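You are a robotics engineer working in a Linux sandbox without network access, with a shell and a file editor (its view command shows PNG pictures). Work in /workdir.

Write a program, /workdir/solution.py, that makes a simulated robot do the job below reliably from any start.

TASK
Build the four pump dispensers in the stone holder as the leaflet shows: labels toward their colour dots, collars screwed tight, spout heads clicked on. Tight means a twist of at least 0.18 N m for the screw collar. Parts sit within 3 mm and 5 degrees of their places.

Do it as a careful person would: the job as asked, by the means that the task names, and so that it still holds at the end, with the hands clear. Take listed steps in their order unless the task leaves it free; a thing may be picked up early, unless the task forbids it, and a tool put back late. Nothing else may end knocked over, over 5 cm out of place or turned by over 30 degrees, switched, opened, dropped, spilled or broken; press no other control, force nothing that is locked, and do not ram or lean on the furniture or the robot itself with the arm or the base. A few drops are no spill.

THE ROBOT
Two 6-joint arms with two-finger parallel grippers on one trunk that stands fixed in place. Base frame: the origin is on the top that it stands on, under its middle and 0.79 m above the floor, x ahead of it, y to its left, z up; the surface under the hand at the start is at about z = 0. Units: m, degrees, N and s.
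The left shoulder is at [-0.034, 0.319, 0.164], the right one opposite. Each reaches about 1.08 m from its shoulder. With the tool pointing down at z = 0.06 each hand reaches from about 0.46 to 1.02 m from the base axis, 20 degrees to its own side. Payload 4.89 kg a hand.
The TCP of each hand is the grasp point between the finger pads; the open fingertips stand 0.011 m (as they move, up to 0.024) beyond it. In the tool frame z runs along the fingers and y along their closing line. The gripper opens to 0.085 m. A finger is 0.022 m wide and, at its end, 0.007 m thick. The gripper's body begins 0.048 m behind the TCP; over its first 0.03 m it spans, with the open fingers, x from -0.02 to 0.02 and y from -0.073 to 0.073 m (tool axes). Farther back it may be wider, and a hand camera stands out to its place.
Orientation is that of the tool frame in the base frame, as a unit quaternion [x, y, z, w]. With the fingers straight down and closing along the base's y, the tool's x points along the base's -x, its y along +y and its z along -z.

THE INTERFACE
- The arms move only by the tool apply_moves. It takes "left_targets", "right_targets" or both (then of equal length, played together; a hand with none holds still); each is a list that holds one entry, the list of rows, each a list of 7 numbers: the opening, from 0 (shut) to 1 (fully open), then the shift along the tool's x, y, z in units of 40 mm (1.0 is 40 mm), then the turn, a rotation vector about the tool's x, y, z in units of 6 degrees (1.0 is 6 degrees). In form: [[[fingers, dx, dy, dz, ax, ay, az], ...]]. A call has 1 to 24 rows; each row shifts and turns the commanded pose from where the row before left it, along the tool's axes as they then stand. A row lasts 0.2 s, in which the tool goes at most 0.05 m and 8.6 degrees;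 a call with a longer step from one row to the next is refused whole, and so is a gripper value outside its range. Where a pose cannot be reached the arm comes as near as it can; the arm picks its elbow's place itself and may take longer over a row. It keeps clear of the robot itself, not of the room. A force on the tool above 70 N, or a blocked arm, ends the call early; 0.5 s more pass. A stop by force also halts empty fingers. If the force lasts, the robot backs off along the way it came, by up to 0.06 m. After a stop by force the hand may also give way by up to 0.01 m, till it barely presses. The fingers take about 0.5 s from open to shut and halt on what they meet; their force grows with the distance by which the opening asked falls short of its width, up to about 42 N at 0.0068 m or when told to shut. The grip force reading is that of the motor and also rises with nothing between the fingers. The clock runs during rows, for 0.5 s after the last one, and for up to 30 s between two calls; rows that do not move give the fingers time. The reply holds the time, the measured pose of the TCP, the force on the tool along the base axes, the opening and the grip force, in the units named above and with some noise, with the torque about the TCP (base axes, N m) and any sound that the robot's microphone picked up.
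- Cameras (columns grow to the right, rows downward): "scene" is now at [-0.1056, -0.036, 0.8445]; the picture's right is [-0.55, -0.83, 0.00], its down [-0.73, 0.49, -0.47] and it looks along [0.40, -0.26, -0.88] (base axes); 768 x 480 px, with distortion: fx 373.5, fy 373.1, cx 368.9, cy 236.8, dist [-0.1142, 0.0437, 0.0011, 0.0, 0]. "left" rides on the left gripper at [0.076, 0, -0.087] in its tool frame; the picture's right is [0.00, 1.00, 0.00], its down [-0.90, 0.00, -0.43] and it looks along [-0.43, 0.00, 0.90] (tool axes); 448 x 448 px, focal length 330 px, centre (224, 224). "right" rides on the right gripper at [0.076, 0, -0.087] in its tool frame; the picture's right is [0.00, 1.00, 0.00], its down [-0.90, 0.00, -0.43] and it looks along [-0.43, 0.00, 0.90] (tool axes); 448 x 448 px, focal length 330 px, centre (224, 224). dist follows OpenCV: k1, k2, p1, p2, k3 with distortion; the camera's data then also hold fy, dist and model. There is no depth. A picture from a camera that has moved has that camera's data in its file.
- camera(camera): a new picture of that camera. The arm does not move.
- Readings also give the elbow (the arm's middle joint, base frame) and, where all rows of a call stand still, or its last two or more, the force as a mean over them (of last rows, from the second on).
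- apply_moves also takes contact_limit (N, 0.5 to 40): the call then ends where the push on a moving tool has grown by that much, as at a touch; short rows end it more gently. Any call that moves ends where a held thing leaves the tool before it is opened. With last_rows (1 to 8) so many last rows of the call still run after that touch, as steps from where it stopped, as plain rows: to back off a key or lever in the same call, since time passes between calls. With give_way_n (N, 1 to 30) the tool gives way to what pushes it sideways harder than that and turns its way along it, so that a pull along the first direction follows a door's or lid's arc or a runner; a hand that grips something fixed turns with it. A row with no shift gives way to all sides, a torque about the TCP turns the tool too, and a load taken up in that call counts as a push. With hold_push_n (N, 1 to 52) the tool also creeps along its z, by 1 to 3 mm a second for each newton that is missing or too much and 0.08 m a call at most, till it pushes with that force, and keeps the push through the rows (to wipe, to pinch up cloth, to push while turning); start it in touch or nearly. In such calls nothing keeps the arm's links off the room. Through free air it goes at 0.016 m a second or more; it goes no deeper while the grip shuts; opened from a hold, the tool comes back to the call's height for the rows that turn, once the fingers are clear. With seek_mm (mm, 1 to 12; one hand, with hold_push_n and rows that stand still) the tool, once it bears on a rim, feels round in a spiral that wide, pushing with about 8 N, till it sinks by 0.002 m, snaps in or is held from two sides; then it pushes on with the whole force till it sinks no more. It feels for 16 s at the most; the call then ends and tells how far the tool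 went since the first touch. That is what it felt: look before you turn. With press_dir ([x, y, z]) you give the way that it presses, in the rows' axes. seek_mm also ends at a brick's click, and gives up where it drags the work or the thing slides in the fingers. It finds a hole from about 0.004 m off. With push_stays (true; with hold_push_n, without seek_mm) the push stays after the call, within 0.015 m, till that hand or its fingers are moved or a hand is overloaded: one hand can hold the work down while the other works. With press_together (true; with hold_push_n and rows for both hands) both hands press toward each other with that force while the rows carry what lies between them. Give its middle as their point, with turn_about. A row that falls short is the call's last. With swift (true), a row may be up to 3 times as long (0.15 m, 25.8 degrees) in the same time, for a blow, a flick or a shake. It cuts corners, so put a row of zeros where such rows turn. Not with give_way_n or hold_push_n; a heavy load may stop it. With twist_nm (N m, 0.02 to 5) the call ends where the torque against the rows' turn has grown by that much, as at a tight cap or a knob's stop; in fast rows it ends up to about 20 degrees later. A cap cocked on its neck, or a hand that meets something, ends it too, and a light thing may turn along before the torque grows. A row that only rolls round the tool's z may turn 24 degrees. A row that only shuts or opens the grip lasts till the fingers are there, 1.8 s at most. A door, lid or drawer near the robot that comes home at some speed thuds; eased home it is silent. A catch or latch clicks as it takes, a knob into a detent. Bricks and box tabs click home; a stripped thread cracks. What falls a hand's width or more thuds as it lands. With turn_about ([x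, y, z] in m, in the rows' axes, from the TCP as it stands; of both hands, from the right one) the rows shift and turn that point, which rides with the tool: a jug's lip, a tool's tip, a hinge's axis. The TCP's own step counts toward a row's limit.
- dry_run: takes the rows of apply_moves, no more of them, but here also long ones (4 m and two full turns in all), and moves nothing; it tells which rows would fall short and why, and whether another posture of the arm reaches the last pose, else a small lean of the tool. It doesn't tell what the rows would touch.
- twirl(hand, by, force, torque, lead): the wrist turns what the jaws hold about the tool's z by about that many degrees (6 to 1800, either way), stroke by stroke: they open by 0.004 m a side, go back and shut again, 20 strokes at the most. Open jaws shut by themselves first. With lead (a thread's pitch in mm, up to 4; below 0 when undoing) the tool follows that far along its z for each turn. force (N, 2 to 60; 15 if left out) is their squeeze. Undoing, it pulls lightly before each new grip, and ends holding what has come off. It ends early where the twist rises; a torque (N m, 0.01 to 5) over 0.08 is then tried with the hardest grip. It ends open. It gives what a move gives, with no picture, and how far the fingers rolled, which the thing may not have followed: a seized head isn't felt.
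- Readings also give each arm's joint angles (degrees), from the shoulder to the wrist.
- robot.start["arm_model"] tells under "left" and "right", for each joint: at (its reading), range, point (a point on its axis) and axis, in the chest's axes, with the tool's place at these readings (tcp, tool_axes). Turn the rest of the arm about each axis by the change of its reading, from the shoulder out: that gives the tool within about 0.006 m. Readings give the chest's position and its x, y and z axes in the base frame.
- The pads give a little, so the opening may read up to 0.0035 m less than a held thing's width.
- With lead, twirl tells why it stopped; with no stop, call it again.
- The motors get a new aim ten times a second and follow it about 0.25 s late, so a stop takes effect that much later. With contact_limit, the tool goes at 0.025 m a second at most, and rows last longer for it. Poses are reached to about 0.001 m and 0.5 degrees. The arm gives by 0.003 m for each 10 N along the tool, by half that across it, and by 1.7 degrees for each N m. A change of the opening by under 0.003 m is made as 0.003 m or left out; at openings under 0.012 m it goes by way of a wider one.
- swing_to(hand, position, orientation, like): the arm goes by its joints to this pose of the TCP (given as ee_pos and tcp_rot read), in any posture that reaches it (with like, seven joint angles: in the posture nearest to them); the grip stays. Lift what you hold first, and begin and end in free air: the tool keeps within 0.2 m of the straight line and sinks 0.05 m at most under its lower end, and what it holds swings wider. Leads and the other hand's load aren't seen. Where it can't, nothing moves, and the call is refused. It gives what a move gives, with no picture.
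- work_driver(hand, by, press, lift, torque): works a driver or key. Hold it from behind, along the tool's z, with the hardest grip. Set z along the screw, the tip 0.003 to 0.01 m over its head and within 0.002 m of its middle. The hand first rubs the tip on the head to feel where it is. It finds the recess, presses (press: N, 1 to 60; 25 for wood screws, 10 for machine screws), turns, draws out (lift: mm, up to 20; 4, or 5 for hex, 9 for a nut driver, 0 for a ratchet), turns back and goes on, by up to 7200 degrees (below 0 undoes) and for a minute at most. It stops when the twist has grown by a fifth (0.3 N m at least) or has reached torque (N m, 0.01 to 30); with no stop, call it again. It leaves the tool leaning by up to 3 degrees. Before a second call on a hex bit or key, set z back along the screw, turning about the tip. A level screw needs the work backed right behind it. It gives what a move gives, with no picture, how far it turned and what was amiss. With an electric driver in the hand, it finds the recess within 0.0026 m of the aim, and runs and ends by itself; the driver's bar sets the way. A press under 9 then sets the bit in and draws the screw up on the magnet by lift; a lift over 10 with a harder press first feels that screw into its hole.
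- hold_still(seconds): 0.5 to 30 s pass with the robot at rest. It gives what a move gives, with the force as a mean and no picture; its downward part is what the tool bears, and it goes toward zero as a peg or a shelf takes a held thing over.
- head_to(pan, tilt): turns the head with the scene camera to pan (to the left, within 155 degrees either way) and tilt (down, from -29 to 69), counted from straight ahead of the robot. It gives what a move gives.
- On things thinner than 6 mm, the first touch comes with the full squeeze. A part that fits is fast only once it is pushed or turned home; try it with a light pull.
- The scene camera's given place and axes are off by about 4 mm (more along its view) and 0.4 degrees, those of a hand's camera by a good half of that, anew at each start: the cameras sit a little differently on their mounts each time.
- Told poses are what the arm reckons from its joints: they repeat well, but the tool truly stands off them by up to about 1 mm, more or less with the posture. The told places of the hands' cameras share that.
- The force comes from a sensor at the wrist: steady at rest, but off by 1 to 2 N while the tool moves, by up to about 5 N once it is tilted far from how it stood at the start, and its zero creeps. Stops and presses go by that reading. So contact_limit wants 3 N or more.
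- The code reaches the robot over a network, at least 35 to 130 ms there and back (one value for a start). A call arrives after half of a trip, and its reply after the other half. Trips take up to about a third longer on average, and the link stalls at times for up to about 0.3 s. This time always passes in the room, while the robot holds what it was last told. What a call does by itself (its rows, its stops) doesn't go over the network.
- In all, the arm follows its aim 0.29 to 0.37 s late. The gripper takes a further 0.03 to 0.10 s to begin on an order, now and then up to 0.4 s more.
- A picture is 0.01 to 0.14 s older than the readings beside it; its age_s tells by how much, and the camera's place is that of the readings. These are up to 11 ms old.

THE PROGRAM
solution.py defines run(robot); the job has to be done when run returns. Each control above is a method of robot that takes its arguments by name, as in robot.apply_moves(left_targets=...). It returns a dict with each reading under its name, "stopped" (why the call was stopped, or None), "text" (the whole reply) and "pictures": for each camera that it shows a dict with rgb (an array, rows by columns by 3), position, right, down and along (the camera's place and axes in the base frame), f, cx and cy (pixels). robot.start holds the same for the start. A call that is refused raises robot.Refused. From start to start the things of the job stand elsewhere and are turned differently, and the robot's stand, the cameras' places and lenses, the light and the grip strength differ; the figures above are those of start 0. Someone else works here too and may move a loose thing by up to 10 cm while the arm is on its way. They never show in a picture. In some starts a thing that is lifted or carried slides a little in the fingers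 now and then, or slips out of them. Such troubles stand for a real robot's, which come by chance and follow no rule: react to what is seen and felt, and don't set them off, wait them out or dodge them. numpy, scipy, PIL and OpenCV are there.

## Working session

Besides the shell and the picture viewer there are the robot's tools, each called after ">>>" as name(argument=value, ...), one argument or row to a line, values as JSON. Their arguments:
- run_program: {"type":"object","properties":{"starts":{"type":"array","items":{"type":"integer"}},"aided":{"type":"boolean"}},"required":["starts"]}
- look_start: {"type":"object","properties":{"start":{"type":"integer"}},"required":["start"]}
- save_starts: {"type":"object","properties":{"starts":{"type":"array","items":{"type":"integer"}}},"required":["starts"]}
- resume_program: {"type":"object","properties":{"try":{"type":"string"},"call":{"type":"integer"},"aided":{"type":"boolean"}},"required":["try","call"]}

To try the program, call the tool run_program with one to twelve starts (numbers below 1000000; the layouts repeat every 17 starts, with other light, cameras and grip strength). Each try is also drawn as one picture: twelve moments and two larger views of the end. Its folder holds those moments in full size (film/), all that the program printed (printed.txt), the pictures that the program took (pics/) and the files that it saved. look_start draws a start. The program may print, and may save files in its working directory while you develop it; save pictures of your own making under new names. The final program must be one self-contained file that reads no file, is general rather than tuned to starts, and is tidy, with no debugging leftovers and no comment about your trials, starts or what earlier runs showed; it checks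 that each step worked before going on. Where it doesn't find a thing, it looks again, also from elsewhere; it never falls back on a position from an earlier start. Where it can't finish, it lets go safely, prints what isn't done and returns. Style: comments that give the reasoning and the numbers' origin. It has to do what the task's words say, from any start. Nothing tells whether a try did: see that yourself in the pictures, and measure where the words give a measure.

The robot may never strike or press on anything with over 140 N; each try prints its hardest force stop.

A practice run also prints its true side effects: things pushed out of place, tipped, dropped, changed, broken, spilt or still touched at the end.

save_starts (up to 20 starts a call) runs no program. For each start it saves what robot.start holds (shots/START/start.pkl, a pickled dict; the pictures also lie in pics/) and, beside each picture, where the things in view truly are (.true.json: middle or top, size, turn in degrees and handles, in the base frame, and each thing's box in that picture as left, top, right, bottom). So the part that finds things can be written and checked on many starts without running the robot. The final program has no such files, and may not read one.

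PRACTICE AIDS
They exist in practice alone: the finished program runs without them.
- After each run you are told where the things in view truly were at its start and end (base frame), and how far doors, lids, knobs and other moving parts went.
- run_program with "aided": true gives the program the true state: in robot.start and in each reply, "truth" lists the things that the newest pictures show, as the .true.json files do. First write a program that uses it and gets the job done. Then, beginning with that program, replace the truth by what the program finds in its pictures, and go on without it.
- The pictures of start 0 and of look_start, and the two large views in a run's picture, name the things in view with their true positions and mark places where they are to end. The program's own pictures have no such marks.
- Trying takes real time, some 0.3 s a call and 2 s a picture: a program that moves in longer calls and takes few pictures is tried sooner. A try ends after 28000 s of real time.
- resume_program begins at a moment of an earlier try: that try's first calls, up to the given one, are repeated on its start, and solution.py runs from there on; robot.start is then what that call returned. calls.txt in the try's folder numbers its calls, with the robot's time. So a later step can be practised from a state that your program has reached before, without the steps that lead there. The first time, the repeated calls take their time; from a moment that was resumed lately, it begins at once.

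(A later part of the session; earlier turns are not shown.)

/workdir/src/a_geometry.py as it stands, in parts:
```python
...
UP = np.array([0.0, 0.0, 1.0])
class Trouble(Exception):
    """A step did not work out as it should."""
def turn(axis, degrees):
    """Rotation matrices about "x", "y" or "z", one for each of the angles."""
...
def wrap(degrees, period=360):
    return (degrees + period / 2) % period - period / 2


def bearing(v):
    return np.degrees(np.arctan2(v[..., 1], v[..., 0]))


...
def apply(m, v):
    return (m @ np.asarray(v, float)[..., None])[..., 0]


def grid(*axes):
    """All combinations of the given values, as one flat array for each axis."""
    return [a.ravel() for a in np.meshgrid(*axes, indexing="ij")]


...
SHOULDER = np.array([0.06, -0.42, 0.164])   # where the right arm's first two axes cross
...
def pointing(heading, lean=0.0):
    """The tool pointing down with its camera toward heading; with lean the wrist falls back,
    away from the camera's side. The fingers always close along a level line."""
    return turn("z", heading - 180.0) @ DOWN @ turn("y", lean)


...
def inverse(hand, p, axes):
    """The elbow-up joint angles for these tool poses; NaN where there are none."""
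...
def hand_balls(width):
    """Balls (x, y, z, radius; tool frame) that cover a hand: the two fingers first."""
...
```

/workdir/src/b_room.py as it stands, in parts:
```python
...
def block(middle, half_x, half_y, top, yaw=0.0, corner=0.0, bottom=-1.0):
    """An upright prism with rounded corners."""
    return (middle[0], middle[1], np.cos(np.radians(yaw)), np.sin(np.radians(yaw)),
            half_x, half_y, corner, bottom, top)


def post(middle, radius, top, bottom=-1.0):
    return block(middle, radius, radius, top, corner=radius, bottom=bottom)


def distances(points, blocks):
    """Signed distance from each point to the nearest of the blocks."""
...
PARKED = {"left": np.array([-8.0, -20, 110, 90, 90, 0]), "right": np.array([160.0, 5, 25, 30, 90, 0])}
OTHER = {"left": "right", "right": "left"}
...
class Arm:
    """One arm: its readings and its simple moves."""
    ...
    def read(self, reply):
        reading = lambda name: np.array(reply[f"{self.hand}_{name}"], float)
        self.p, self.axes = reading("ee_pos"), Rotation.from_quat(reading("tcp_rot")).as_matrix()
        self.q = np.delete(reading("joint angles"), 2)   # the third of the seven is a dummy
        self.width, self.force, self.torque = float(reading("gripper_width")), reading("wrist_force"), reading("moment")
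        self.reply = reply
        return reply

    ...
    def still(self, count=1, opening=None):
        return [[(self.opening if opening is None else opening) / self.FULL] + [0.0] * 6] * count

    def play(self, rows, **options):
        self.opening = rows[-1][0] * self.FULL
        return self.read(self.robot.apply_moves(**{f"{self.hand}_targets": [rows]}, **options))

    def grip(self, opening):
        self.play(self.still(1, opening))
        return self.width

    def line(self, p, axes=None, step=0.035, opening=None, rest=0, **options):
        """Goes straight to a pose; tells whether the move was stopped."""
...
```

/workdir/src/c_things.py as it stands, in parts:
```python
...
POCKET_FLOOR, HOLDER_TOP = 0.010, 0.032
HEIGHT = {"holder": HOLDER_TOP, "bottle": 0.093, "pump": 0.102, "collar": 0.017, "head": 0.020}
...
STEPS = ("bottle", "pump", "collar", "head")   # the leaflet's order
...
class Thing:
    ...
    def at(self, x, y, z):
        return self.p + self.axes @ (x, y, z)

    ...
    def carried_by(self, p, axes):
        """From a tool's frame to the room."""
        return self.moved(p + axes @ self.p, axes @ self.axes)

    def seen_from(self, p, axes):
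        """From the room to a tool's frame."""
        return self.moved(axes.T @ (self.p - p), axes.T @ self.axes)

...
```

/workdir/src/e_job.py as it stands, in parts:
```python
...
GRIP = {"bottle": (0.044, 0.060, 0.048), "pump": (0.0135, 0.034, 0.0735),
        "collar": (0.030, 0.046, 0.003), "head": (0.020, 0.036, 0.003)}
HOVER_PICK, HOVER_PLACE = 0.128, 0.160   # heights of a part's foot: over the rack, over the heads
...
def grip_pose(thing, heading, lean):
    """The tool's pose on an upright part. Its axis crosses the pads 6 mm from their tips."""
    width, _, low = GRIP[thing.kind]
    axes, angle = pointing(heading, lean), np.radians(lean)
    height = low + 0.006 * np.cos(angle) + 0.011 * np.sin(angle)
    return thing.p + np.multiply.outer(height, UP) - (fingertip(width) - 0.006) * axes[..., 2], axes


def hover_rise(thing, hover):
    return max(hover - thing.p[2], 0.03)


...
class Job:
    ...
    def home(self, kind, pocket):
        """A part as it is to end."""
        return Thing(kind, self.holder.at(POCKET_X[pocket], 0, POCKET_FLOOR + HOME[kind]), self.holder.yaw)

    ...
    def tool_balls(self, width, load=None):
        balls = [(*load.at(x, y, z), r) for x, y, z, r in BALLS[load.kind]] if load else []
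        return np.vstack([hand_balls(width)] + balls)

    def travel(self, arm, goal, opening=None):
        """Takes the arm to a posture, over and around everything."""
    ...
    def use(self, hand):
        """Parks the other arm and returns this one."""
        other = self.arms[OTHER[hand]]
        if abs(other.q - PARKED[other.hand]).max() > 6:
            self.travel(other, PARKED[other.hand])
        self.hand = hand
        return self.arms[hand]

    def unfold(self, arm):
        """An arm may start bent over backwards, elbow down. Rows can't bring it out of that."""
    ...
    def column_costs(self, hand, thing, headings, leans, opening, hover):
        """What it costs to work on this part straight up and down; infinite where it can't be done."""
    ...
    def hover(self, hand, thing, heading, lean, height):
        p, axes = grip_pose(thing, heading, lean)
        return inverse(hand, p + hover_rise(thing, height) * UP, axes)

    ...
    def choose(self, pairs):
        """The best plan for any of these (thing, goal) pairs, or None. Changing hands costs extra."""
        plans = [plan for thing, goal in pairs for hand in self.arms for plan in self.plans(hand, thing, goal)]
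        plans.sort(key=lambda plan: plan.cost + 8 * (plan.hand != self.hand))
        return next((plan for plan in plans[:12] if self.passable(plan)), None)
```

```bash
cd /workdir; cat > src/f_steps.py <<'E'

    # ----- looking -----
    def view(self, hand, target, distance, headings, pitches):
        """The nearest posture from which the hand's camera has a free sight of the target. The
        camera stands off it toward one of the headings and looks down at one of the pitches."""
        heading, pitch = grid(headings, pitches)
        axes = pointing(heading, 14 - pitch)   # 14 degrees off the tool's z is clear of the fingers
        eye = target + distance * apply(turn("z", heading) @ turn("y", pitch), UP)
        q = inverse(hand, eye - axes @ CAMERA_PLACE, axes)
        other, blocks = PARKED[OTHER[hand]], self.blocks()
        leeway = self.room.leeway(hand, q, hand_balls(Arm.FULL), blocks, other, False)
        sight = target + np.linspace(0.025 / distance, 1, 25)[:, None, None] * (eye - target)
        hidden = distances(sight, self.blocks(target) + [post(SHOULDER, 0.07, 0.23)]).min(0) < 0.005
        cost = np.where((leeway > 0.003) & ~hidden, np.abs((q - self.arms[hand].q) * [1, 1, 1, 0.5, 0.5, 0.2]).sum(-1), np.inf)
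        return q[np.argmin(cost)] if np.isfinite(cost).any() else None

    def look_at(self, target, distance, headings=range(0, 360, 15), pitches=(0, 12, 24), hands=None):
        """A picture of the target by whichever hand can take one, or None."""
        for hand in hands or (self.hand, OTHER[self.hand]):
            q = self.view(hand, np.asarray(target, float), distance, headings, pitches)
            if q is not None and self.arms[hand].load is None:
                try:
                    self.travel(self.use(hand), q, Arm.FULL)
                except Trouble:
                    continue
                return self.eyes.take(self.arms[hand])
        return None

    def survey(self):
        pictures = []
        for x, y, pitches in ((0.33, 0.16, [20]), (0.33, -0.02, [20]), (0.31, -0.20, [10]), (0.31, -0.38, [10]), (0.30, -0.56, [10, 20, 30])):
            pictures.append(self.look_at((x, y, 0), 0.42, range(90, 200, 15) if y < -0.3 else [180], pitches, ["left"]))
        pictures = [p for p in pictures if p]
        self.holder = self.eyes.search("holder", pictures)[0]
        for kind in STEPS:
            self.loose += self.eyes.search(kind, pictures)
        pumps = np.array([t.p for t in self.loose if t.kind == "pump"])
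        along = np.linalg.svd(pumps - pumps.mean(0))[2][0]
        self.rack = [block(pumps.mean(0), 0.128, 0.016, 0.049, bearing(along))]
        print('SURVEY', len(pictures), [(t.kind, t.p.tolist(), round(t.yaw)) for t in self.loose])
        shots = [self.look_at(self.holder.at(x, 0, HOLDER_TOP), 0.24, hands=["left"]) for x in (-0.06, 0.06)]
        self.holder = self.eyes.measure(self.holder, [s for s in shots if s])

    # ----- the single steps -----
    def settle(self, arm, p, axes):
        """Goes to a pose and takes out what error is left."""
        for _ in range(2):
            if arm.line(p, axes, rest=1):
                raise Trouble(f"the {arm.hand} arm was stopped: {arm.reply['stopped']}")
            if np.linalg.norm(arm.p - p) < 0.0004:
                break
        if np.linalg.norm(arm.p - p) > 0.003:
            raise Trouble(f"the {arm.hand} arm does not get where it should")

    def pick(self, plan):
        arm, thing = self.use(plan.hand), plan.thing
        width, opening, low = GRIP[thing.kind]
        side = plan.heading - thing.yaw
        self.travel(arm, self.hover(arm.hand, thing, plan.heading, plan.lean, HOVER_PICK), Arm.FULL)
        pictures = []
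        for gap in (HEIGHT[thing.kind] - low + 0.018, HEIGHT[thing.kind] - low + 0.004):
            pictures.append(self.eyes.take(arm))
            seen = self.eyes.measure(thing, pictures)
            if seen is None:
                self.loose.remove(thing)
                raise Trouble(f"a {thing.kind} is not where it was")
            thing.p, thing.axes = seen.p, seen.axes
            heading = plan.heading if thing.kind in ("pump", "collar") else thing.yaw + side
            p, axes = grip_pose(thing, heading, plan.lean)
            arm.line(p + gap * UP, axes, opening=opening, rest=1)
        if arm.line(p, axes, step=0.005, contact_limit=5):
            raise Trouble(f"the fingers met something beside a {thing.kind}")
        DBG('at grip', arm, p, axes)
        load = thing.seen_from(arm.p, arm.axes)
        load.p[1] = 0   # the fingers centre it
        if abs(arm.grip(0) - width) > 0.003:
            raise Trouble(f"the fingers did not close on a {thing.kind}")
        DBG('shut', arm)
        arm.load = load
        self.loose.remove(thing)
        self.eyes.take(arm)
        arm.line(arm.p + hover_rise(thing, HOVER_PICK) * UP, step=0.02)
        DBG('lifted', arm)

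    def holding(self, arm, goal, axes=None):
        """The tool pose that puts the load's foot on the goal's, with the load turned as the goal
        is; a round load is only set upright, from the given tool axes."""
        load = arm.load
        if load.kind in ("pump", "collar"):
            now = axes @ load.axes[:, 2]
            axes = Rotation.from_rotvec(np.cross(now, UP)).as_matrix() @ axes
        else:
            axes = goal.axes @ load.axes.T
        return goal.p - axes @ load.p, axes

    def place(self, plan, pocket):
        arm, kind = self.arms[plan.hand], plan.thing.kind
        goal = self.home(kind, pocket)
        p, axes = grip_pose(goal, plan.goal_heading, plan.lean)
        p = p + hover_rise(goal, HOVER_PLACE) * UP
        # Stop a little short, so that the load does not hide its place from the camera.
        shifts = np.outer([0.035, 0.02, 0], turn("z", plan.goal_heading)[:, 0])
        q = inverse(arm.hand, p - shifts, axes)
        free = self.room.leeway(arm.hand, q, self.tool_balls(arm.width, arm.load), self.blocks(), self.arms[OTHER[arm.hand]].q, False) > 0
        self.travel(arm, q[np.argmax(free) if free.any() else -1])
        picture = self.eyes.take(arm)
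        load = self.eyes.in_hand(arm, picture)
        print('   in hand', kind, arm.load.p, '->', load and load.p, load and np.round(Rotation.from_matrix(load.axes.T @ arm.load.axes).as_rotvec(degrees=True), 1))
        if load is None:
            arm.load = None
            raise Trouble(f"a {kind} slipped out")
        arm.load = load
        self.holder = self.eyes.measure(self.holder, [picture]) or self.holder
        goal = self.home(kind, pocket)
        p, axes = self.holding(arm, goal, axes)
        entry = {"bottle": 0.022, "pump": 0.070, "collar": 0.044, "head": 0.0125}[kind]
        arm.line(p + hover_rise(goal, HOVER_PLACE) * UP, axes)
        self.settle(arm, p + (entry + 0.005) * UP, axes)
        DBG('over', arm, p, axes)
        self.eyes.take(arm)
        limit = {"bottle": 8, "pump": 5, "collar": 4, "head": 4}[kind]
        arm.line(p - 0.003 * UP, axes, step=0.005, contact_limit=limit)
        DBG('in', arm, p, axes)
        if kind == "head":
            arm.line(arm.p - 0.014 * UP, axes, step=0.003, contact_limit=17)
            DBG('push', arm, p, axes)
        arm.grip(GRIP[kind][0] + 0.010)
        arm.load = None
        self.built[pocket].append(kind)
        arm.line(p + hover_rise(goal, HOVER_PLACE) * UP, axes, opening=None)
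        picture = self.eyes.take(arm)
        seen = self.eyes.measure(goal, [picture])
        print('   PLACED', kind, pocket, seen and (seen.p - goal.p), seen and round(wrap(seen.yaw - goal.yaw)))

    def tighten(self, pocket):
        """Screws a collar down, stroke by stroke, till it resists with more than the twist asked."""
        collar = self.home("collar", pocket)
        collar.p[2] += 0.0085
        headings = np.arange(0.0, 360, 10)
        best = None
        for hand in ("left", "right"):
            free = np.isfinite(self.column_costs(hand, collar, headings, 0 * headings, 0.044, HOVER_PLACE))
            for i in np.flatnonzero(free):   # screwing turns clockwise, toward lower headings
                run = next((n for n in range(1, 19) if not free[i - n]), 19) - 1
                q = self.hover(hand, collar, headings[i], 0, HOVER_PLACE)
                run = min(run, int(abs(q[5] - 170) // 10) if hand == "right" else int(abs(q[5] + 170) // 10))
                score = run - 0.005 * abs(q - self.arms[hand].q).sum() - 6 * (hand == "right")
                if best is None or score > best[0]:
                    best = score, hand, headings[i], 10.0 * run
        _, hand, heading, stroke = best
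        arm = self.use(hand)
        self.travel(arm, self.hover(hand, collar, heading, 0, HOVER_PLACE), 0.044)
        self.eyes.take(arm)
        p, axes = grip_pose(collar, heading, 0)
        self.settle(arm, p + 0.025 * UP, axes)
        self.eyes.take(arm)
        arm.line(p, axes, step=0.005, contact_limit=5)
        print('   screw', hand, heading, stroke)
        turned = 0
        while turned < 1500:
            arm.grip(0)
            before, start = arm.torque[2], arm.axes
            count = int(stroke // 20) + 1
            row = [0, 0, 0, 0.003 * stroke / 360 / count / 0.04, 0, 0, stroke / count / 6]
            stopped = arm.play([row] * count, twist_nm=0.25)["stopped"]
            went = (bearing(start[:, 0]) - bearing(arm.axes[:, 0]) + 20) % 360 - 20
            turned += went
            DBG('stroke %.0f %.3f' % (went, arm.torque[2] - before), arm, p)
            if stopped:
                arm.play([[0, 0, 0, 0, 0, 0, -4.5 / 6]])
                DBG('back', arm, p)
                arm.grip(0.044)
                break
            arm.grip(0.044)
            count = int(went // 22) + 1
            arm.play([[0.044 / 0.085, 0, 0, 0, 0, 0, -went / count / 6]] * count)
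        arm.line(p + hover_rise(collar, HOVER_PLACE) * UP)
        picture = self.eyes.take(arm)
        for kind in STEPS[:3]:
            goal = self.home(kind, pocket)
            seen = self.eyes.measure(goal, [picture])
            print('   SCREWED', round(turned), kind, pocket, seen and (seen.p - goal.p), seen and round(wrap(seen.yaw - goal.yaw)))

    def build(self):
        for arm in self.arms.values():
            self.eyes.take(arm)
        self.travel(self.arms["left"], PARKED["left"])
        self.unfold(self.arms["right"])
        self.use("left")
        self.survey()
        for kind in STEPS:
            for _ in range(6):
                todo = [k for k in range(4) if kind not in self.built[k]]
                if not todo:
                    break
                todo.sort(key=lambda k: -np.linalg.norm((self.home(kind, k).p - SHOULDER)[:2]))
                pairs = [(t, self.home(kind, t.colour if kind == "bottle" else todo[0])) for t in self.loose if t.kind == kind]
                plan = self.choose(pairs)
                if plan is None:
                    print("NO PLAN", kind)
                    break
                print("PLAN", kind, plan.hand, plan.thing.p, plan.lean, plan.heading, plan.goal_heading, round(plan.cost))
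                try:
                    self.pick(plan)
                    self.place(plan, plan.thing.colour if kind == "bottle" else todo[0])
                except Trouble as trouble:
                    arm = self.arms[plan.hand]
                    print("TROUBLE", trouble, arm.reply["text"][-400:])
                    if arm.load:
                        return
                    arm.line(arm.p + max(0.2 - arm.p[2], 0) * UP, opening=GRIP[kind][1])
                    s = self.look_at(plan.thing.p, 0.35)
                    for t in self.eyes.search(kind, [s]):
                        if all(np.linalg.norm((t.p - o.p)[:2]) > 0.015 for o in self.things() if o.kind != "holder"):
                            print('   found', t.p, t.axes[2, 2])
                            self.loose.append(t)
            if kind == "collar":
                for k in range(4):
                    if "collar" in self.built[k]:
                        self.tighten(k)
        for k in (0, 3):
            self.look_at(self.home("collar", k).p, 0.25, pitches=(24, 35))
        self.travel(self.arms[self.hand], PARKED[self.hand])


def DBG(tag, arm, p=None, axes=None):
    print('     ', tag, 't', arm.reply['time'], '' if p is None else np.round((arm.p - p) * 1e3, 1), '' if axes is None else np.round(Rotation.from_matrix(axes.T @ arm.axes).as_rotvec(degrees=True), 1),
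          'f', arm.force, 'm', arm.torque[2], 'w', arm.width, 'g', arm.reply[arm.hand + '_grasp_force'],
          [l[:70] for l in arm.reply['text'].split('\n') if not l.startswith(('left_', 'right_', 'chest', 'head pan', 'time')) and 'joints allow' not in l])


def run(robot):
    np.set_printoptions(precision=4, suppress=True, linewidth=200)
    job = Job(robot)
    try:
        job.build()
    finally:
        job.eyes.save()
E
cat > dev/d_aided.py <<'E'

import pickle
CAMERA_PLACE = np.array([0.076, 0.0, -0.087])
NAMES = {'holder': 'stone holder', 'bottle': 'square bottle', 'pump': 'dip tube pump', 'collar': 'screw collar', 'head': 'spout head'}
class Eyes:
    def __init__(self, robot):
        self.robot = robot; self.log = []
    def take(self, arm):
        import inspect
        d = self.robot.camera(camera=arm.hand); pic = dict(d['pictures'][arm.hand])
        pic.update(truth=d.get('truth', []), hand=arm.hand, tcp=arm.p.copy(), axes=arm.axes.copy(), width=arm.width, q=arm.q.copy(), load=arm.load and (arm.load.kind, arm.load.p.copy(), arm.load.axes.copy()), tag=inspect.stack()[1].function)
        self.log.append(pic); return pic
    def save(self):
        pickle.dump(self.log, open('log.pkl', 'wb'))
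    def things(self, kind, pictures):
        out = []
        for pic in pictures[::-1]:
            for t in pic['truth']:
                if t['name'] != NAMES[kind]: continue
                th = Thing(kind, np.array(t['centre']) - HEIGHT[kind]/2*UP, t['yaw']); th.tilt = t['tilt']
                if kind == 'head': th.p = th.at(0, 0.010, 0)
                if kind == 'bottle':
                    cols = []
                    for a in np.arange(0, 360, 30):
                        v = th.at(0.016*np.cos(np.radians(a)), 0.016*np.sin(np.radians(a)), 0.078) - pic['position']
                        u, w = [int(224 + 329.8*(v @ pic[k])/(v @ pic['along'])) for k in ('right', 'down')]
                        if 0 <= u < 448 and 0 <= w < 270: cols.append(pic['rgb'][w, u])
                    if len(cols) > 8:
                        r, g, b = np.median(cols, 0) + 1
                        th.colour = 3 if g > r else 1 if b > g else 0 if b < 0.3*r and r > 1.6*g and r > 85 else 2
                        th.rgb = (r, g, b)
                same = [o for o in out if np.linalg.norm(o.p - th.p) < 0.01]
                if not same: out.append(th)
                elif same[0].colour is None and th.colour is not None: same[0].colour = th.colour; same[0].rgb = th.rgb
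        if kind == 'bottle' and len(out) == 4 and len({t.colour for t in out} - {None}) < 4:
            warm = sorted([t for t in out if t.colour in (0, 2)], key=lambda t: -t.rgb[0])
            if len(warm) == 2: warm[0].colour, warm[1].colour = 0, 2
        return out
    search = things
    def measure(self, thing, pictures):
        c = [t for t in self.things(thing.kind, pictures[-1:]) if np.linalg.norm((t.p - thing.p)[:2]) < 0.012 and abs(t.p[2] - thing.p[2]) < 0.03]
        if c and c[0].tilt: print('   tilt', c[0].tilt)
        return c[0] if c else None
    def in_hand(self, arm, picture):
        th = self.measure(arm.load.carried_by(arm.p, arm.axes), [picture])
        if th is None: return None
        th = th.seen_from(arm.p, arm.axes)
        print('   true in hand', th.p)
        return th if np.linalg.norm(th.p - arm.load.p) > 0.0015 else arm.load
E
cat > dev/mk_aided.sh <<'E'
cd /workdir; cat src/a_geometry.py src/b_room.py src/c_things.py dev/d_aided.py src/e_job.py src/f_steps.py > solution.py
E
sh dev/mk_aided.sh
```

```text
(no output)
```

>>> run_program(
  starts=[0],
  aided=true,
)

```text
start 0: the program ran to its end; ended at 672 s after 446 calls; force stops 0; side effects: none; picture: runs/016_start0/film.png
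truly, at the start (base frame, m): stone holder middle [0.336, -0.214, 0.016], turned -12.0 degrees; square bottle middle [0.43, -0.005, 0.053], turned -88.0 degrees; square bottle middle [0.35, 0.07, 0.053], turned -88.0 degrees; square bottle middle [0.427, 0.073, 0.053], turned -88.0 degrees; square bottle middle [0.316, -0.009, 0.053], turned -108.0 degrees; dip tube pump middle [0.206, -0.493, 0.06], turned -90.0 degrees; dip tube pump middle [0.272, -0.493, 0.06], turned -90.0 degrees; dip tube pump middle [0.338, -0.493, 0.06], turned -90.0 degrees; dip tube pump middle [0.404, -0.493, 0.06], turned -90.0 degrees; screw collar middle [0.242, -0.429, 0.015], turned -5.0 degrees; spout head middle [0.291, 0.115, 0.01], turned -20.0 degrees; screw collar middle [0.142, -0.527, 0.009], turned -29.0 degrees; spout head middle [0.209, -0.102, 0.01], turned -140.0 degrees; screw collar middle [0.301, -0.449, 0.015], turned -78.0 degrees; spout head middle [0.197, 0.066, 0.016], turned 157.0 degrees; screw collar middle [0.404, -0.435, 0.015], turned -90.0 degrees
truly, at the end (base frame, m): stone holder middle [0.336, -0.214, 0.016], turned -12.0 degrees; square bottle middle [0.237, -0.193, 0.057], turned -12.0 degrees; square bottle middle [0.303, -0.207, 0.057], turned -10.0 degrees; square bottle middle [0.37, -0.222, 0.057], turned -10.0 degrees; square bottle middle [0.436, -0.236, 0.057], turned -9.0 degrees; dip tube pump middle [0.237, -0.193, 0.084], turned -20.0 degrees; dip tube pump middle [0.303, -0.207, 0.084], turned -8.0 degrees; dip tube pump middle [0.436, -0.236, 0.084], turned -11.0 degrees; dip tube pump middle [0.37, -0.222, 0.084], turned -47.0 degrees; screw collar middle [0.37, -0.222, 0.099], turned -48.0 degrees; spout head middle [0.368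, -0.232, 0.133], turned -12.0 degrees; spout head middle [0.35, -0.376, 0.008], turned -168.0 degrees; screw collar middle [0.303, -0.207, 0.099], turned -126.0 degrees; spout head middle [0.301, -0.217, 0.133], turned -12.0 degrees; screw collar middle [0.436, -0.236, 0.099], turned 21.0 degrees; spout head middle [0.248, -0.002, 0.016], turned -122.0 degrees

      at grip t 588.4 [ 0.1 -0.5 -1. ] [-0.1  0.   0.1] f [-1.   0.5  0.6] m 0.03 w 0.0364 g 0.0 []
      shut t 589.5   f [-0.9  0.3  0.8] m 0.02 w 0.02 g 41.3 []
      lifted t 591.9   f [-1.1  0.3  0.1] m 0.0 w 0.02 g 42.1 []
   tilt 1
   true in hand [-0.0002 -0.0003  0.0258]
   in hand head [0.0004 0.     0.026 ] -> [0.0004 0.     0.026 ] [0. 0. 0.]
      over t 599.8 [ 0.8 -0.1 18. ] [0.3 0.3 0. ] f [-1.3  0.4  0.6] m 0.02 w 0.02 g 41.7 []
      in t 601.3 [-0.3  0.5 12.4] [0.3 0.1 0. ] f [-1.1  0.6  1.4] m 0.02 w 0.02 g 41.7 ['stopped in row 4 (left hand): the force on the tool changed by as much']
      push t 603.0 [ 0.5 -0.4 11.9] [ 0.3 -0.2  0. ] f [-1.3  0.2  0.8] m 0.01 w 0.02 g 41.8 ['stopped in row 5 (left hand): the force on the tool changed by as much']
   PLACED head 3 None None
PLAN head left [0.2959 0.2022 0.    ] 0.0 67.0 78.0 3
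      at grip t 617.6 [0.1 0.2 0.6] [-0.3 -0.   0. ] f [-1.1  0.4  0.4] m 0.02 w 0.036 g 0.0 []
      shut t 618.8   f [-1.3  0.2  0.5] m 0.03 w 0.02 g 41.8 []
      lifted t 621.1   f [-0.9  0.   0. ] m -0.01 w 0.02 g 41.5 []
   tilt 1
   true in hand [0.0003 0.0003 0.0269]
   in hand head [-0.0002  0.      0.0276] -> [-0.0002  0.      0.0276] [0. 0. 0.]
      over t 628.2 [-0.3 -0.5 17.2] [-0.1 -0.3  0. ] f [-1.1  0.5  0.8] m 0.03 w 0.02 g 41.7 []
      in t 630.0 [0.4 0.1 8.5] [0.2 0.4 0.1] f [-1.2  0.2  0. ] m 0.01 w 0.02 g 41.5 ['stopped in row 5 (left hand): the force on the tool changed by as much']
      push t 631.8 [ 0.5 -0.7  0. ] [-0.4 -0.1 -0.4] f [-0.4  0.   9.5] m 0.01 w 0.02 g 42.3 ['heard: snap']
   tilt 1
   PLACED head 2 [ 0.0008 -0.0011  0.0005] 0
PLAN head left [0.1931 0.0568 0.006 ] 0.0 247.0 78.0 3
      at grip t 645.2 [-0.5 -0.1 -0.4] [-0.1  0.2  0.1] f [-1.   0.1  0.8] m 0.03 w 0.036 g 0.0 []
      shut t 646.4   f [-1.  -0.1  0.2] m 0.02 w 0.0204 g 42.3 []
      lifted t 648.7   f [-1.1  0.6  0. ] m -0.01 w 0.0204 g 41.8 []
   tilt 1
   true in hand [-0.0008  0.0004  0.0264]
   in hand head [-0.0004  0.      0.0266] -> [-0.0004  0.      0.0266] [0. 0. 0.]
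      over t 657.9 [-0.2 -0.4 17.4] [0.1 0.2 0.1] f [-1.2  0.5  0.4] m 0.02 w 0.02 g 41.6 []
      in t 659.5 [ 0.1 -0.1  8.9] [-0.1 -0.4  0.1] f [-1.3  0.6 -0.1] m 0.01 w 0.02 g 42.0 ['stopped in row 5 (left hand): the force on the tool changed by as much']
      push t 661.3 [ 0.5 -0.7  0.1] [-0.3  0.1  0.1] f [ 0.1  2.  10.1] m 0.02 w 0.02 g 42.1 ['heard: snap']
   tilt 1
   PLACED head 1 [ 0.0003 -0.0003  0.0005] 0
NO PLAN head
```

```bash
cd /workdir; cut -c1-175 runs/016_start0/printed.txt | grep -v "lifted\|shut t\|tilt 1$" | head -125
```

```text
SURVEY 4 [('bottle', [0.43, -0.005, 0.006499999999999999], -88), ('bottle', [0.35, 0.07, 0.006499999999999999], -88), ('bottle', [0.427, 0.073, 0.006499999999999999], -88), ('
PLAN bottle left [0.35   0.07   0.0065] 0.0 182.0 258.0 3
      at grip t 37.1 [-0.2  0.   0.3] [ 0.2 -0.1 -0.4] f [-0.1  0.1  0.2] m 0.02 w 0.0603 g 0.1 []
   true in hand [ 0.0006 -0.0005  0.071 ]
   in hand bottle [-0.0001  0.      0.07  ] -> [-0.0001  0.      0.07  ] [0. 0. 0.]
      over t 48.6 [ 0.3 -0.2 27. ] [ 0.   0.  -0.1] f [-0.2  0.   0. ] m -0.01 w 0.044 g 41.6 []
      in t 51.1 [-0.4  0.3  1.2] [ 0.   0.  -0.1] f [0.2 0.4 0.9] m 0.0 w 0.044 g 41.4 ['stopped in row 7 (left hand): the force on the tool changed by as much']
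   PLACED bottle 1 [ 0.0003 -0.0001  0.0005] 0
PLAN bottle left [0.427  0.073  0.0065] 0.0 92.0 168.0 14
      at grip t 65.6 [0.5 0.  0.3] [-0.2 -0.   0.1] f [-0.2  0.6  0.7] m 0.0 w 0.0601 g 0.1 []
   true in hand [-0.0005  0.0003  0.071 ]
   in hand bottle [0.   0.   0.07] -> [0.   0.   0.07] [0. 0. 0.]
      over t 76.9 [-0.   0.3 26.9] [0.1 0.4 0.1] f [0.1 0.5 0.1] m 0.0 w 0.044 g 41.9 []
      in t 79.2 [-0.5 -0.6  1. ] [ 0.1 -0.2 -0.3] f [-0.2  0.7  1.3] m 0.01 w 0.044 g 41.8 ['stopped in row 6 (left hand): the force on the tool changed by as much']
   PLACED bottle 2 [-0.0003 -0.0009  0.0005] 0
PLAN bottle left [ 0.316  -0.009   0.0065] 0.0 72.0 168.0 19
      at grip t 91.7 [1.  1.1 0.1] [ 0.1  0.3 -0. ] f [0.  0.5 0.4] m 0.0 w 0.0601 g 0.0 []
   true in hand [-0.0019  0.0006  0.0703]
   in hand bottle [-0.0017  0.      0.0698] -> [-0.0017  0.      0.0698] [0. 0. 0.]
      over t 103.6 [-0.3 -0.2 26.7] [ 0.2 -0.  -0.4] f [-0.1  0.5  0.3] m 0.0 w 0.044 g 41.5 []
      in t 106.1 [ 0.2 -0.3  1.1] [-0.1 -0.1  0.1] f [-0.2 -0.5  1.7] m 0.01 w 0.044 g 41.6 ['stopped in row 6 (left hand): the force on the tool changed by as much']
   PLACED bottle 3 [0.0002 0.0002 0.0005] 0
PLAN bottle left [ 0.43   -0.005   0.0065] 0.0 92.0 168.0 22
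      at grip t 118.0 [-0.1 -0.3 -0.1] [ 0.3 -0.2 -0.1] f [-0.1  0.7  0.4] m 0.0 w 0.0601 g 0.0 []
   true in hand [0.0005 0.0002 0.0704]
   in hand bottle [0.0005 0.     0.0696] -> [0.0005 0.     0.0696] [0. 0. 0.]
      over t 129.3 [-0.1  0.5 27.4] [ 0.   0.1 -0.1] f [-0.1  0.3  0.1] m -0.01 w 0.044 g 41.9 []
      in t 131.9 [-0.1  0.2  1. ] [-0.  -0.2 -0.1] f [0.3 0.5 1.5] m 0.0 w 0.044 g 41.4 ['stopped in row 7 (left hand): the force on the tool changed by as much']
   PLACED bottle 0 [ 0.0008 -0.0002  0.0005] 0
PLAN pump right [ 0.338 -0.493  0.009] 0.0 140.0 210.0 0
      at grip t 156.2 [0.1 0.3 0.3] [ 0.1 -0.   0.2] f [-0.3 -0.1  1. ] m 0.02 w 0.0344 g 0.1 []
   true in hand [-0.0001 -0.0004  0.0981]
   in hand pump [-0.0001  0.      0.098 ] -> [-0.0001  0.      0.098 ] [0. 0. 0.]
      over t 165.9 [ 0.  -0.2 74.9] [ 0.1 -0.2 -0. ] f [0.  0.2 0.2] m 0.0 w 0.0127 g 41.7 []
      in t 170.2 [ 0.7 -0.2 -0. ] [ 0.1 -0.2 -0. ] f [ 0.1 -0.4  1.4] m 0.0 w 0.0127 g 41.5 ['stopped in row 16 (right hand): the force on the tool changed by as mu']
   PLACED pump 3 [ 0.0012 -0.0008  0.    ] -8
PLAN pump right [ 0.404 -0.493  0.009] 0.0 150.0 190.0 0
      at grip t 183.6 [-0.3 -0.5  0.5] [ 0.1 -0.1 -0.1] f [-0.5 -0.3  1. ] m 0.01 w 0.0344 g 0.2 []
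   tilt 2
   true in hand [-0.0009  0.0004  0.098 ]
   in hand pump [0.0002 0.     0.0982] -> [0.0002 0.     0.0982] [0. 0. 0.]
      over t 193.2 [-0.2  0.1 74.7] [-0.1  0.   0. ] f [-0.1  0.   0.7] m 0.0 w 0.0132 g 41.8 []
      in t 197.6 [ 0.6 -0.3 -0.3] [-0.1  0.   0. ] f [0.1 0.1 1. ] m 0.01 w 0.0132 g 41.9 ['stopped in row 16 (right hand): the force on the tool changed by as mu']
   PLACED pump 2 [ 0.0007 -0.0009  0.    ] -38
PLAN pump right [ 0.272 -0.493  0.009] 15.0 120.0 200.0 12
      at grip t 210.4 [ 0.2 -0.  -0.1] [-0.3  0.1  0. ] f [-0.6  0.  -0.1] m -0.04 w 0.0344 g 0.1 []
   true in hand [-0.0211 -0.0004  0.0979]
   in hand pump [-0.0212  0.      0.0974] -> [-0.0212  0.      0.0974] [0. 0. 0.]
      over t 219.2 [ 0.2 -0.  75.2] [-0.  -0.1  0.3] f [0.2 0.2 1.2] m 0.0 w 0.0132 g 42.6 []
      in t 223.6 [ 0.4 -0.1  0.3] [ 0.1  0.1 -0.2] f [-0.6  0.5  2.4] m 0.01 w 0.0132 g 41.4 ['stopped in row 16 (right hand): the force on the tool changed by as mu']
   PLACED pump 1 [ 0.0003 -0.0011  0.    ] 2
PLAN pump right [ 0.206 -0.493  0.009] 25.0 130.0 200.0 20
      at grip t 235.6 [ 0.1 -0.2  0.1] [-0.2 -0.  -0.2] f [-0.4  0.3 -1. ] m -0.03 w 0.034 g 0.1 []
   true in hand [-0.0357 -0.0003  0.0942]
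   in hand pump [-0.0351  0.      0.0942] -> [-0.0351  0.      0.0942] [0. 0. 0.]
      over t 245.5 [-0.1 -0.1 75.1] [-0.1 -0.1  0.3] f [-0.5  0.5  1.8] m 0.04 w 0.0127 g 42.4 []
      in t 249.8 [0.7 0.5 0.3] [ 0.2  0.  -0.2] f [-0.2  0.8  3.2] m 0.03 w 0.0127 g 41.9 ['stopped in row 16 (right hand): the force on the tool changed by as mu']
   PLACED pump 0 [ 0.0008 -0.0002  0.    ] -8
PLAN collar right [ 0.404  -0.435   0.0065] 0.0 110.0 220.0 2
      at grip t 262.8 [-0.3 -0.4  0.3] [-0.1 -0.1 -0.4] f [-0.1  0.1  1. ] m 0.0 w 0.0463 g 0.1 []
   true in hand [ 0.0008 -0.0002  0.0265]
   in hand collar [0.0003 0.     0.0267] -> [0.0003 0.     0.0267] [0. 0. 0.]
      over t 274.5 [ 0.  -0.2 49.7] [-0.1  0.2 -0.2] f [ 0.  -0.3  0.3] m 0.0 w 0.0295 g 41.2 []
      in t 277.4 [ 0.7 -0.2  8.3] [ 0.   0.2 -0.2] f [0.2 0.4 1.7] m -0.01 w 0.0295 g 40.9 ['stopped in row 11 (right hand): the force on the tool changed by as mu']
   PLACED collar 3 [-0.0008 -0.0008  0.0085] 33
PLAN collar right [ 0.242  -0.429   0.0065] 25.0 220.0 190.0 21
      at grip t 288.4 [ 0.3  0.2 -0.3] [0.  0.1 0.2] f [0.3 0.1 2.2] m 0.0 w 0.0461 g 0.1 []
   true in hand [-0.0054 -0.0003  0.0296]
   in hand collar [-0.0051  0.      0.0291] -> [-0.0051  0.      0.0291] [0. 0. 0.]
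      over t 297.7 [-0.8  0.3 48.6] [0.1 0.2 0.1] f [-0.4  0.4  2. ] m 0.02 w 0.0295 g 41.7 []
      in t 300.6 [ 0.3  0.1 12.2] [-0.3  0.  -0.1] f [-0.4 -0.2  1.8] m -0.02 w 0.0295 g 42.0 ['stopped in row 10 (right hand): the force on the tool changed by as mu']
   PLACED collar 2 [-0.0003 -0.0009  0.0085] -22
PLAN collar right [ 0.301  -0.449   0.0065] 25.0 250.0 200.0 23
      at grip t 311.9 [ 0.6  0.2 -0.7] [-0.3  0.  -0.2] f [ 0.1 -0.3  2.7] m 0.01 w 0.0463 g 0.0 []
   true in hand [-0.0051 -0.0004  0.0288]
   in hand collar [-0.0049  0.      0.0287] -> [-0.0049  0.      0.0287] [0. 0. 0.]
      over t 321.8 [ 0.2 -0.2 49.3] [ 0.3 -0.2  0.1] f [-0.2 -0.1  1.3] m -0.01 w 0.0304 g 41.5 []
      in t 324.5 [-0.3 -0.4 12.3] [ 0.3 -0.2  0.1] f [-0.2  0.4  2. ] m 0.02 w 0.0304 g 41.2 ['stopped in row 10 (right hand): the force on the tool changed by as mu']
   PLACED collar 1 [ 0.0003 -0.0001  0.0085] -116
PLAN collar right [ 0.142  -0.527   0.0005] 35.0 120.0 200.0 44
TROUBLE the fingers met something beside a collar ]
right_elbow: [0.0581, -0.325, 0.578]
right joints allow a turn about the tool's z of: [190.0, -150.0]
chest position: [0.0001, -0.0001, 0.164]
chest axes: [[1.0, 0.0, 0.0], [0.0, 1.0, 0.0], [0.0, 0.0, 1.0]]
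head pan, tilt: [-33.5, 61.7]
stopped in row 4 (right hand): the force on the tool changed by as much as was asked; the commanded pose now lies on the row's line, as far along as the tool got
PLAN collar right [ 0.142  -0.527   0.0005] 35.0 120.0 200.0 44
TROUBLE the fingers met something beside a collar 
right_elbow: [0.0581, -0.325, 0.5781]
right joints allow a turn about the tool's z of: [190.0, -150.0]
chest position: [0.0001, -0.0001, 0.164]
chest axes: [[1.0, 0.0, 0.0], [0.0, 1.0, 0.0], [0.0, 0.0, 1.0]]
head pan, tilt: [-33.5, 61.7]
stopped in row 4 (right hand): the force on the tool changed by as much as was asked; the commanded pose now lies on the row's line, as far along as the tool got
PLAN collar right [ 0.142  -0.527   0.0005] 35.0 120.0 200.0 44
TROUBLE the fingers met something beside a collar right_elbow: [0.0588, -0.3249, 0.5779]
right joints allow a turn about the tool's z of: [190.0, -150.0]
chest position: [0.0001, -0.0001, 0.164]
chest axes: [[1.0, 0.0, 0.0], [0.0, 1.0, 0.0], [0.0, 0.0, 1.0]]
head pan, tilt: [-33.5, 61.7]
stopped in row 4 (right hand): the force on the tool changed by as much as was asked; the commanded pose now lies on the row's line, as far along as the tool got
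   screw left 140.0 180.0
      stroke 180 0.030 t 382.6 [-0.1 -0.2 -1.4]  f [-3.2  1.   2.9] m 0.02 w 0.0304 g 41.9 []
      stroke 180 0.030 t 390.3 [-0.   0.  -3.5]  f [-1.3  1.   2.7] m 0.02 w 0.0304 g 42.1 []
      stroke 180 0.040 t 398.3 [ 0.4  0.  -5.5]  f [-1.   0.1  0.5] m 0.03 w 0.0304 g 41.8 []
      stroke 181 0.030 t 406.6 [ 0.2  0.  -7.2]  f [-2.2  1.8  3.6] m 0.02 w 0.0304 g 42.4 []
      stroke 180 0.020 t 415.0 [ 0.3 -0.3 -9.3]  f [-1.6  1.1  2.8] m 0.01 w 0.0304 g 41.8 []
      stroke 180 0.040 t 423.4 [  0.4  -0.6 -11. ]  f [-2.   2.   3.4] m 0.02 w 0.0304 g 41.5 []
      stroke 20 -0.160 t 430.2 [  0.7  -0.7 -11.9]  f [-0.6  0.7  0.9] m -0.16 w 0.0295 g 38.8 ['stopped in row 3 (left hand): the torque grew by the amount asked; the']
      back t 431.2 [  0.7  -0.7 -11.8]  f [-0.8  0.4  0.6] m -0.07 w 0.0295 g 37.7 []
   SCREWED 1102 bottle 1 [ 0.0003 -0.0001  0.0005] 3
   SCREWED 1102 pump 1 [ 0.0003 -0.0001  0.    ] 5
   SCREWED 1102 collar 1 [ 0.0003 -0.0001 -0.0005] -113
   screw left 140.0 180.0
      stroke 180 0.030 t 443.9 [-0.5  0.1 -1.6]  f [-0.7 -2.1  1.9] m 0.03 w 0.03 g 41.9 []
      stroke 181 0.030 t 452.5 [-0.2  0.3 -3.9]  f [-0.5 -2.6  1.4] m 0.03 w 0.03 g 41.7 []
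      stroke 180 0.020 t 460.2 [ 0.  -0.  -5.6]  f [-0.6 -2.7  1.8] m 0.03 w 0.03 g 41.5 []
      stroke 180 0.040 t 468.0 [ 0.  -0.2 -7.6]  f [-0.1 -2.6  1.2] m 0.04 w 0.03 g 41.8 []
      stroke 180 0.010 t 476.5 [ 0.1 -0.6 -9.8]  f [-0.7 -2.8  1.5] m 0.02 w 0.03 g 42.1 []
      stroke 180 0.030 t 484.2 [  0.1  -0.6 -11.8]  f [-0.5 -2.1  1.5] m 0.03 w 0.03 g 41.9 []
      stroke 28 -0.070 t 491.1 [ -0.5   1.1 -12.4]  f [-1.1  0.5  0.3] m -0.06 w 0.0295 g 41.5 ['stopped in row 4 (left hand): the torque grew by the amount asked; the']
      back t 492.0 [ -0.6   1.  -12.4]  f [-1.3  0.5  0.8] m -0.45 w 0.0293 g 42.1 []
   SCREWED 1108 bottle 2 [ 0.0007 -0.0009  0.0005] 3
   SCREWED 1108 pump 2 [ 0.0007 -0.0009  0.    ] -34
```

View /workdir/runs/016_start0/film.png

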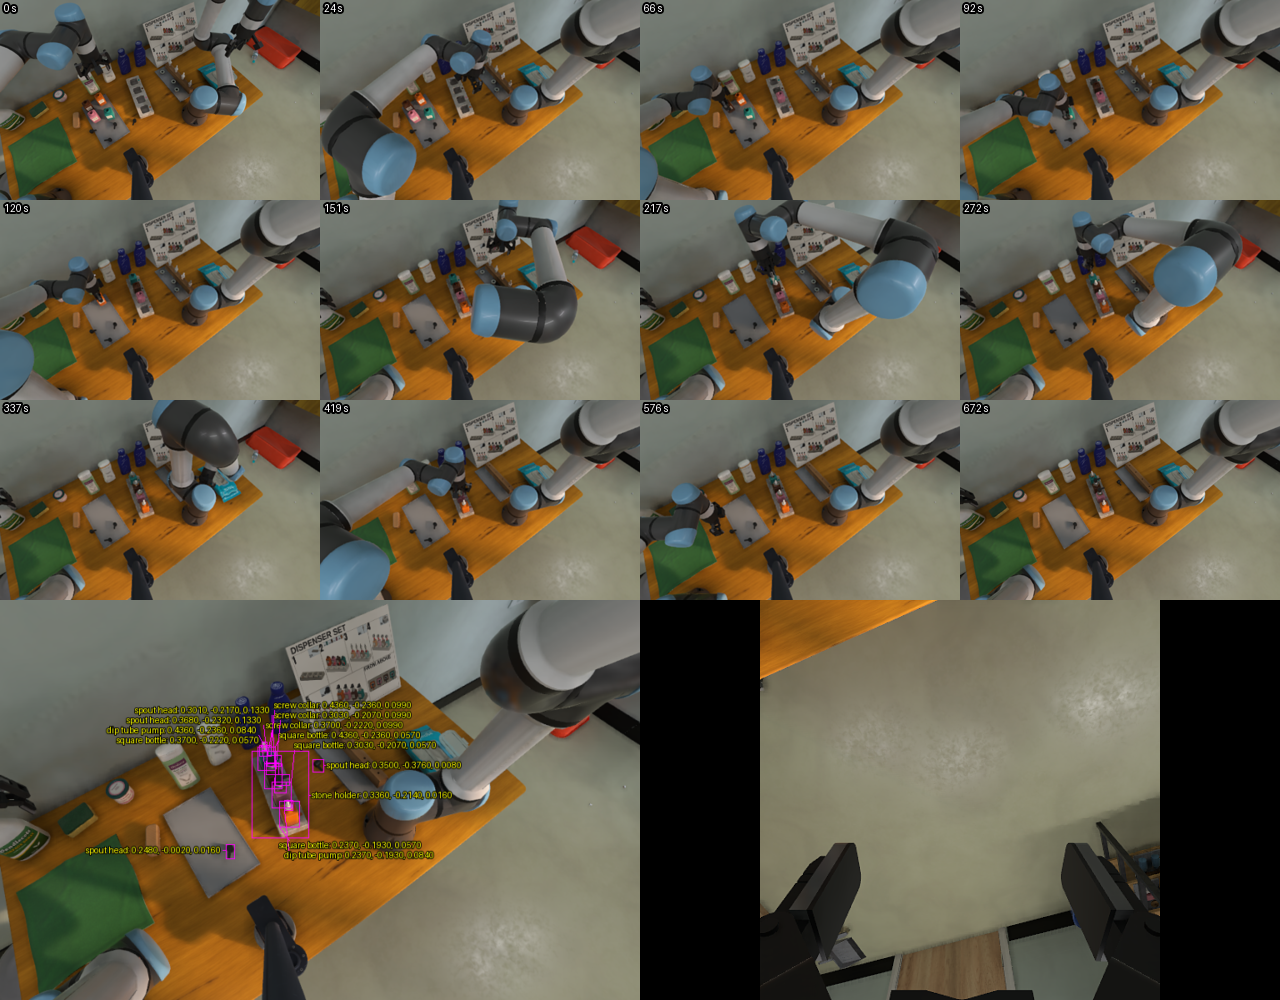

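```bash
cd /workdir; ls runs/016_start0/ ; python3 - <<'E'
import pickle,numpy as np,cv2
L=pickle.load(open('runs/016_start0/log.pkl','rb'))
print(len(L)); ims=[]
for i,p in enumerate(L):
    if p['tag']=='pick' and p['tcp'][1]<-0.5 and p['tcp'][0]<0.2: print(i,p['tcp'],p['width']); ims.append(p['rgb'][::-1,::-1,::-1])
cv2.imwrite('tmp/m.png',np.vstack([np.hstack(ims[:2]+[p['rgb'][::-1,::-1,::-1] for p in L[2:3]]),np.hstack([p['rgb'][::-1,::-1,::-1] for p in L[3:6]])]))
E
awk '$2>365 && $2<384' runs/016_start0/calls.txt
```

```text
calls.txt
film
film.png
log.pkl
pics
printed.txt
solution.py
115
74 [ 0.1468 -0.5357  0.156 ] 0.0853
75 [ 0.1471 -0.5356  0.0618] 0.0463
77 [ 0.1471 -0.5358  0.1563] 0.0853
78 [ 0.1468 -0.5353  0.0609] 0.0463
80 [ 0.1466 -0.5351  0.156 ] 0.0853
81 [ 0.1475 -0.5368  0.0611] 0.0463
253 367.8 s apply_moves
254 370.0 s apply_moves
255 374.0 s apply_moves
256 374.1 s camera
257 375.3 s apply_moves
258 376.5 s apply_moves
259 376.6 s camera
260 378.6 s apply_moves
261 379.8 s apply_moves
262 382.6 s apply_moves
263 383.8 s apply_moves
```

View /workdir/tmp/m.png

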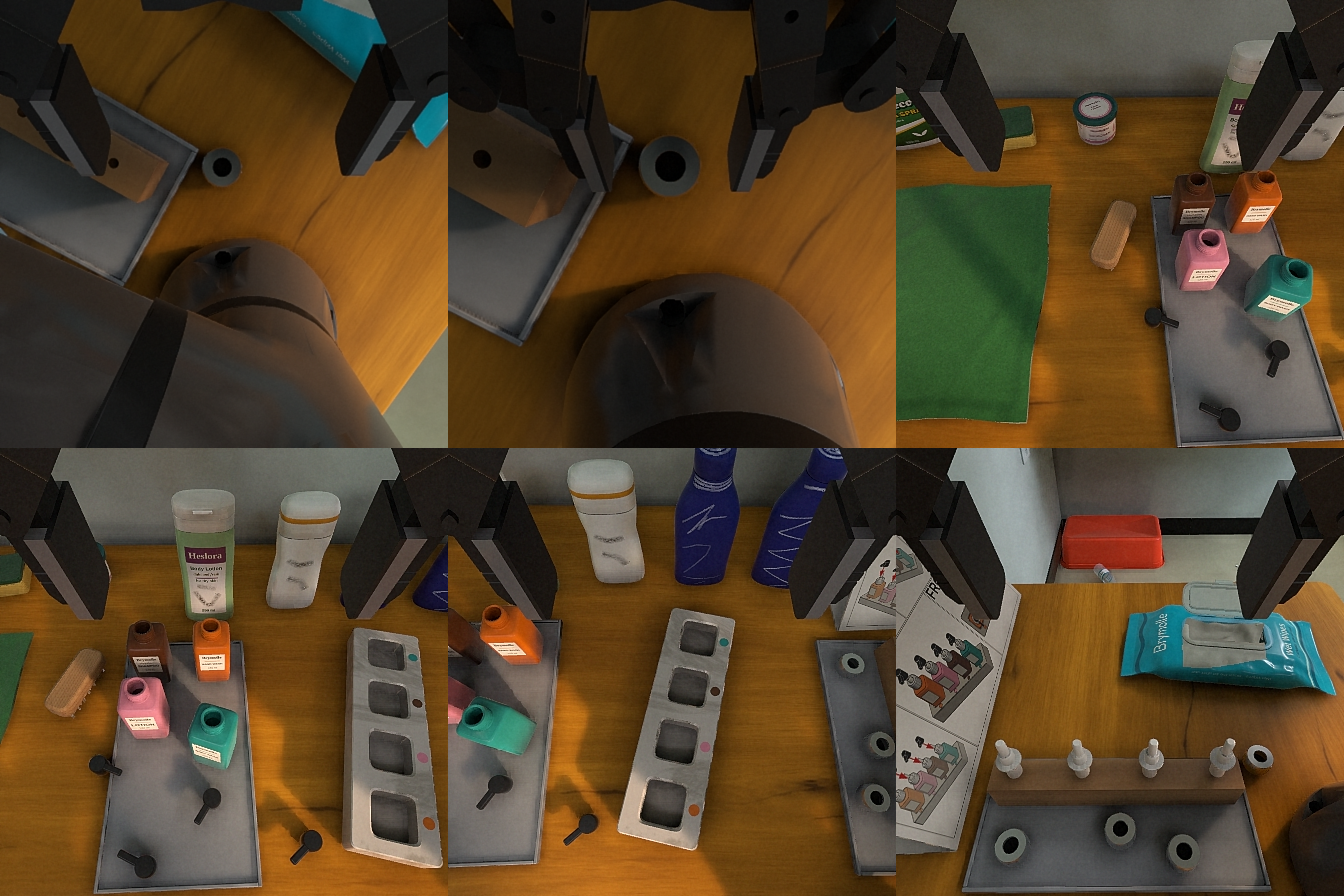

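```bash
cd /workdir; cat > dev/x1.py <<'E'

def run(robot):
    np.set_printoptions(precision=4, suppress=True, linewidth=200)
    robot.start['pictures'] = robot.camera(camera='scene')['pictures']
    job = Job(robot); job.holder = Thing('holder', [0.3357, -0.2145, 0], -12); job.built = [['bottle', 'pump', 'collar'] for k in range(4)]
    arm = job.use('left'); t0 = time.time()
    def tr(pocket):
        pic = job.eyes.take(arm)
        for kind in ('bottle', 'collar'):
            goal = job.home(kind, pocket); seen = job.eyes.measure(goal, [pic])
            print('   truth', kind, seen and (seen.p - goal.p), seen and round(wrap(seen.yaw - goal.yaw)))
    for pocket in (1, 2):
        collar = job.home('collar', pocket); collar.p[2] += 0.0085
        job.travel(arm, job.hover('left', collar, 140, 0, HOVER_PLACE), 0.044)
        p, axes = grip_pose(collar, 140, 0)
        if pocket == 1:
            for i in range(3): arm.read(robot.hold_still(seconds=0.5)); print('hold', arm.p)
            for i in range(4): arm.play(arm.still(2)); print('still', arm.p)
            for i in range(6): arm.play([[arm.opening/0.085, 0.0003/0.04, 0, 0, 0, 0, 0]] + arm.still(1)); print('0.3mm', arm.p)
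        job.settle(arm, p + 0.025*UP, axes); arm.line(p, axes, step=0.005, contact_limit=5)
        total = 0
        for n in range(9):
            d = arm.read(robot.twirl(hand='left', by=170, force=15, torque=0.3, lead=3))
            DBG('twirl heading %.0f' % bearing(arm.axes[:, 0]), arm, p); print('        ', [l for l in d['text'].split('\n') if not l.startswith(('left_', 'right_', 'chest', 'head pan', 'time'))], d['stopped'])
            if d['stopped'] or 'rose' in d['text']: break
            q = np.array([p[0], p[1], arm.p[2]])
            went = (140 - bearing(arm.axes[:, 0]) + 20) % 360 - 20
            count = int(abs(went)//22) + 1
            arm.play([[0.044/0.085, 0, 0, 0, 0, 0, -went/count/6]]*count)
        tr(pocket)
        arm.grip(0); DBG('grip', arm, p)
        sign = -1 if pocket == 1 else 1
        for i in range(14):
            arm.play([[0, 0, 0, 0, 0, 0, sign*1.5/6]]); print('   step', i, round(bearing(arm.axes[:, 0]), 1), arm.torque[2], arm.width, [l for l in arm.reply['text'].split('\n') if 'heard' in l])
        arm.grip(0.044); tr(pocket)
        arm.line(p + 0.06*UP); tr(pocket)
E
(cat src/a_geometry.py src/b_room.py src/c_things.py dev/d_aided.py src/e_job.py src/f_steps.py; echo "import time"; cat dev/x1.py) > solution.py
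```

```text
(no output)
```

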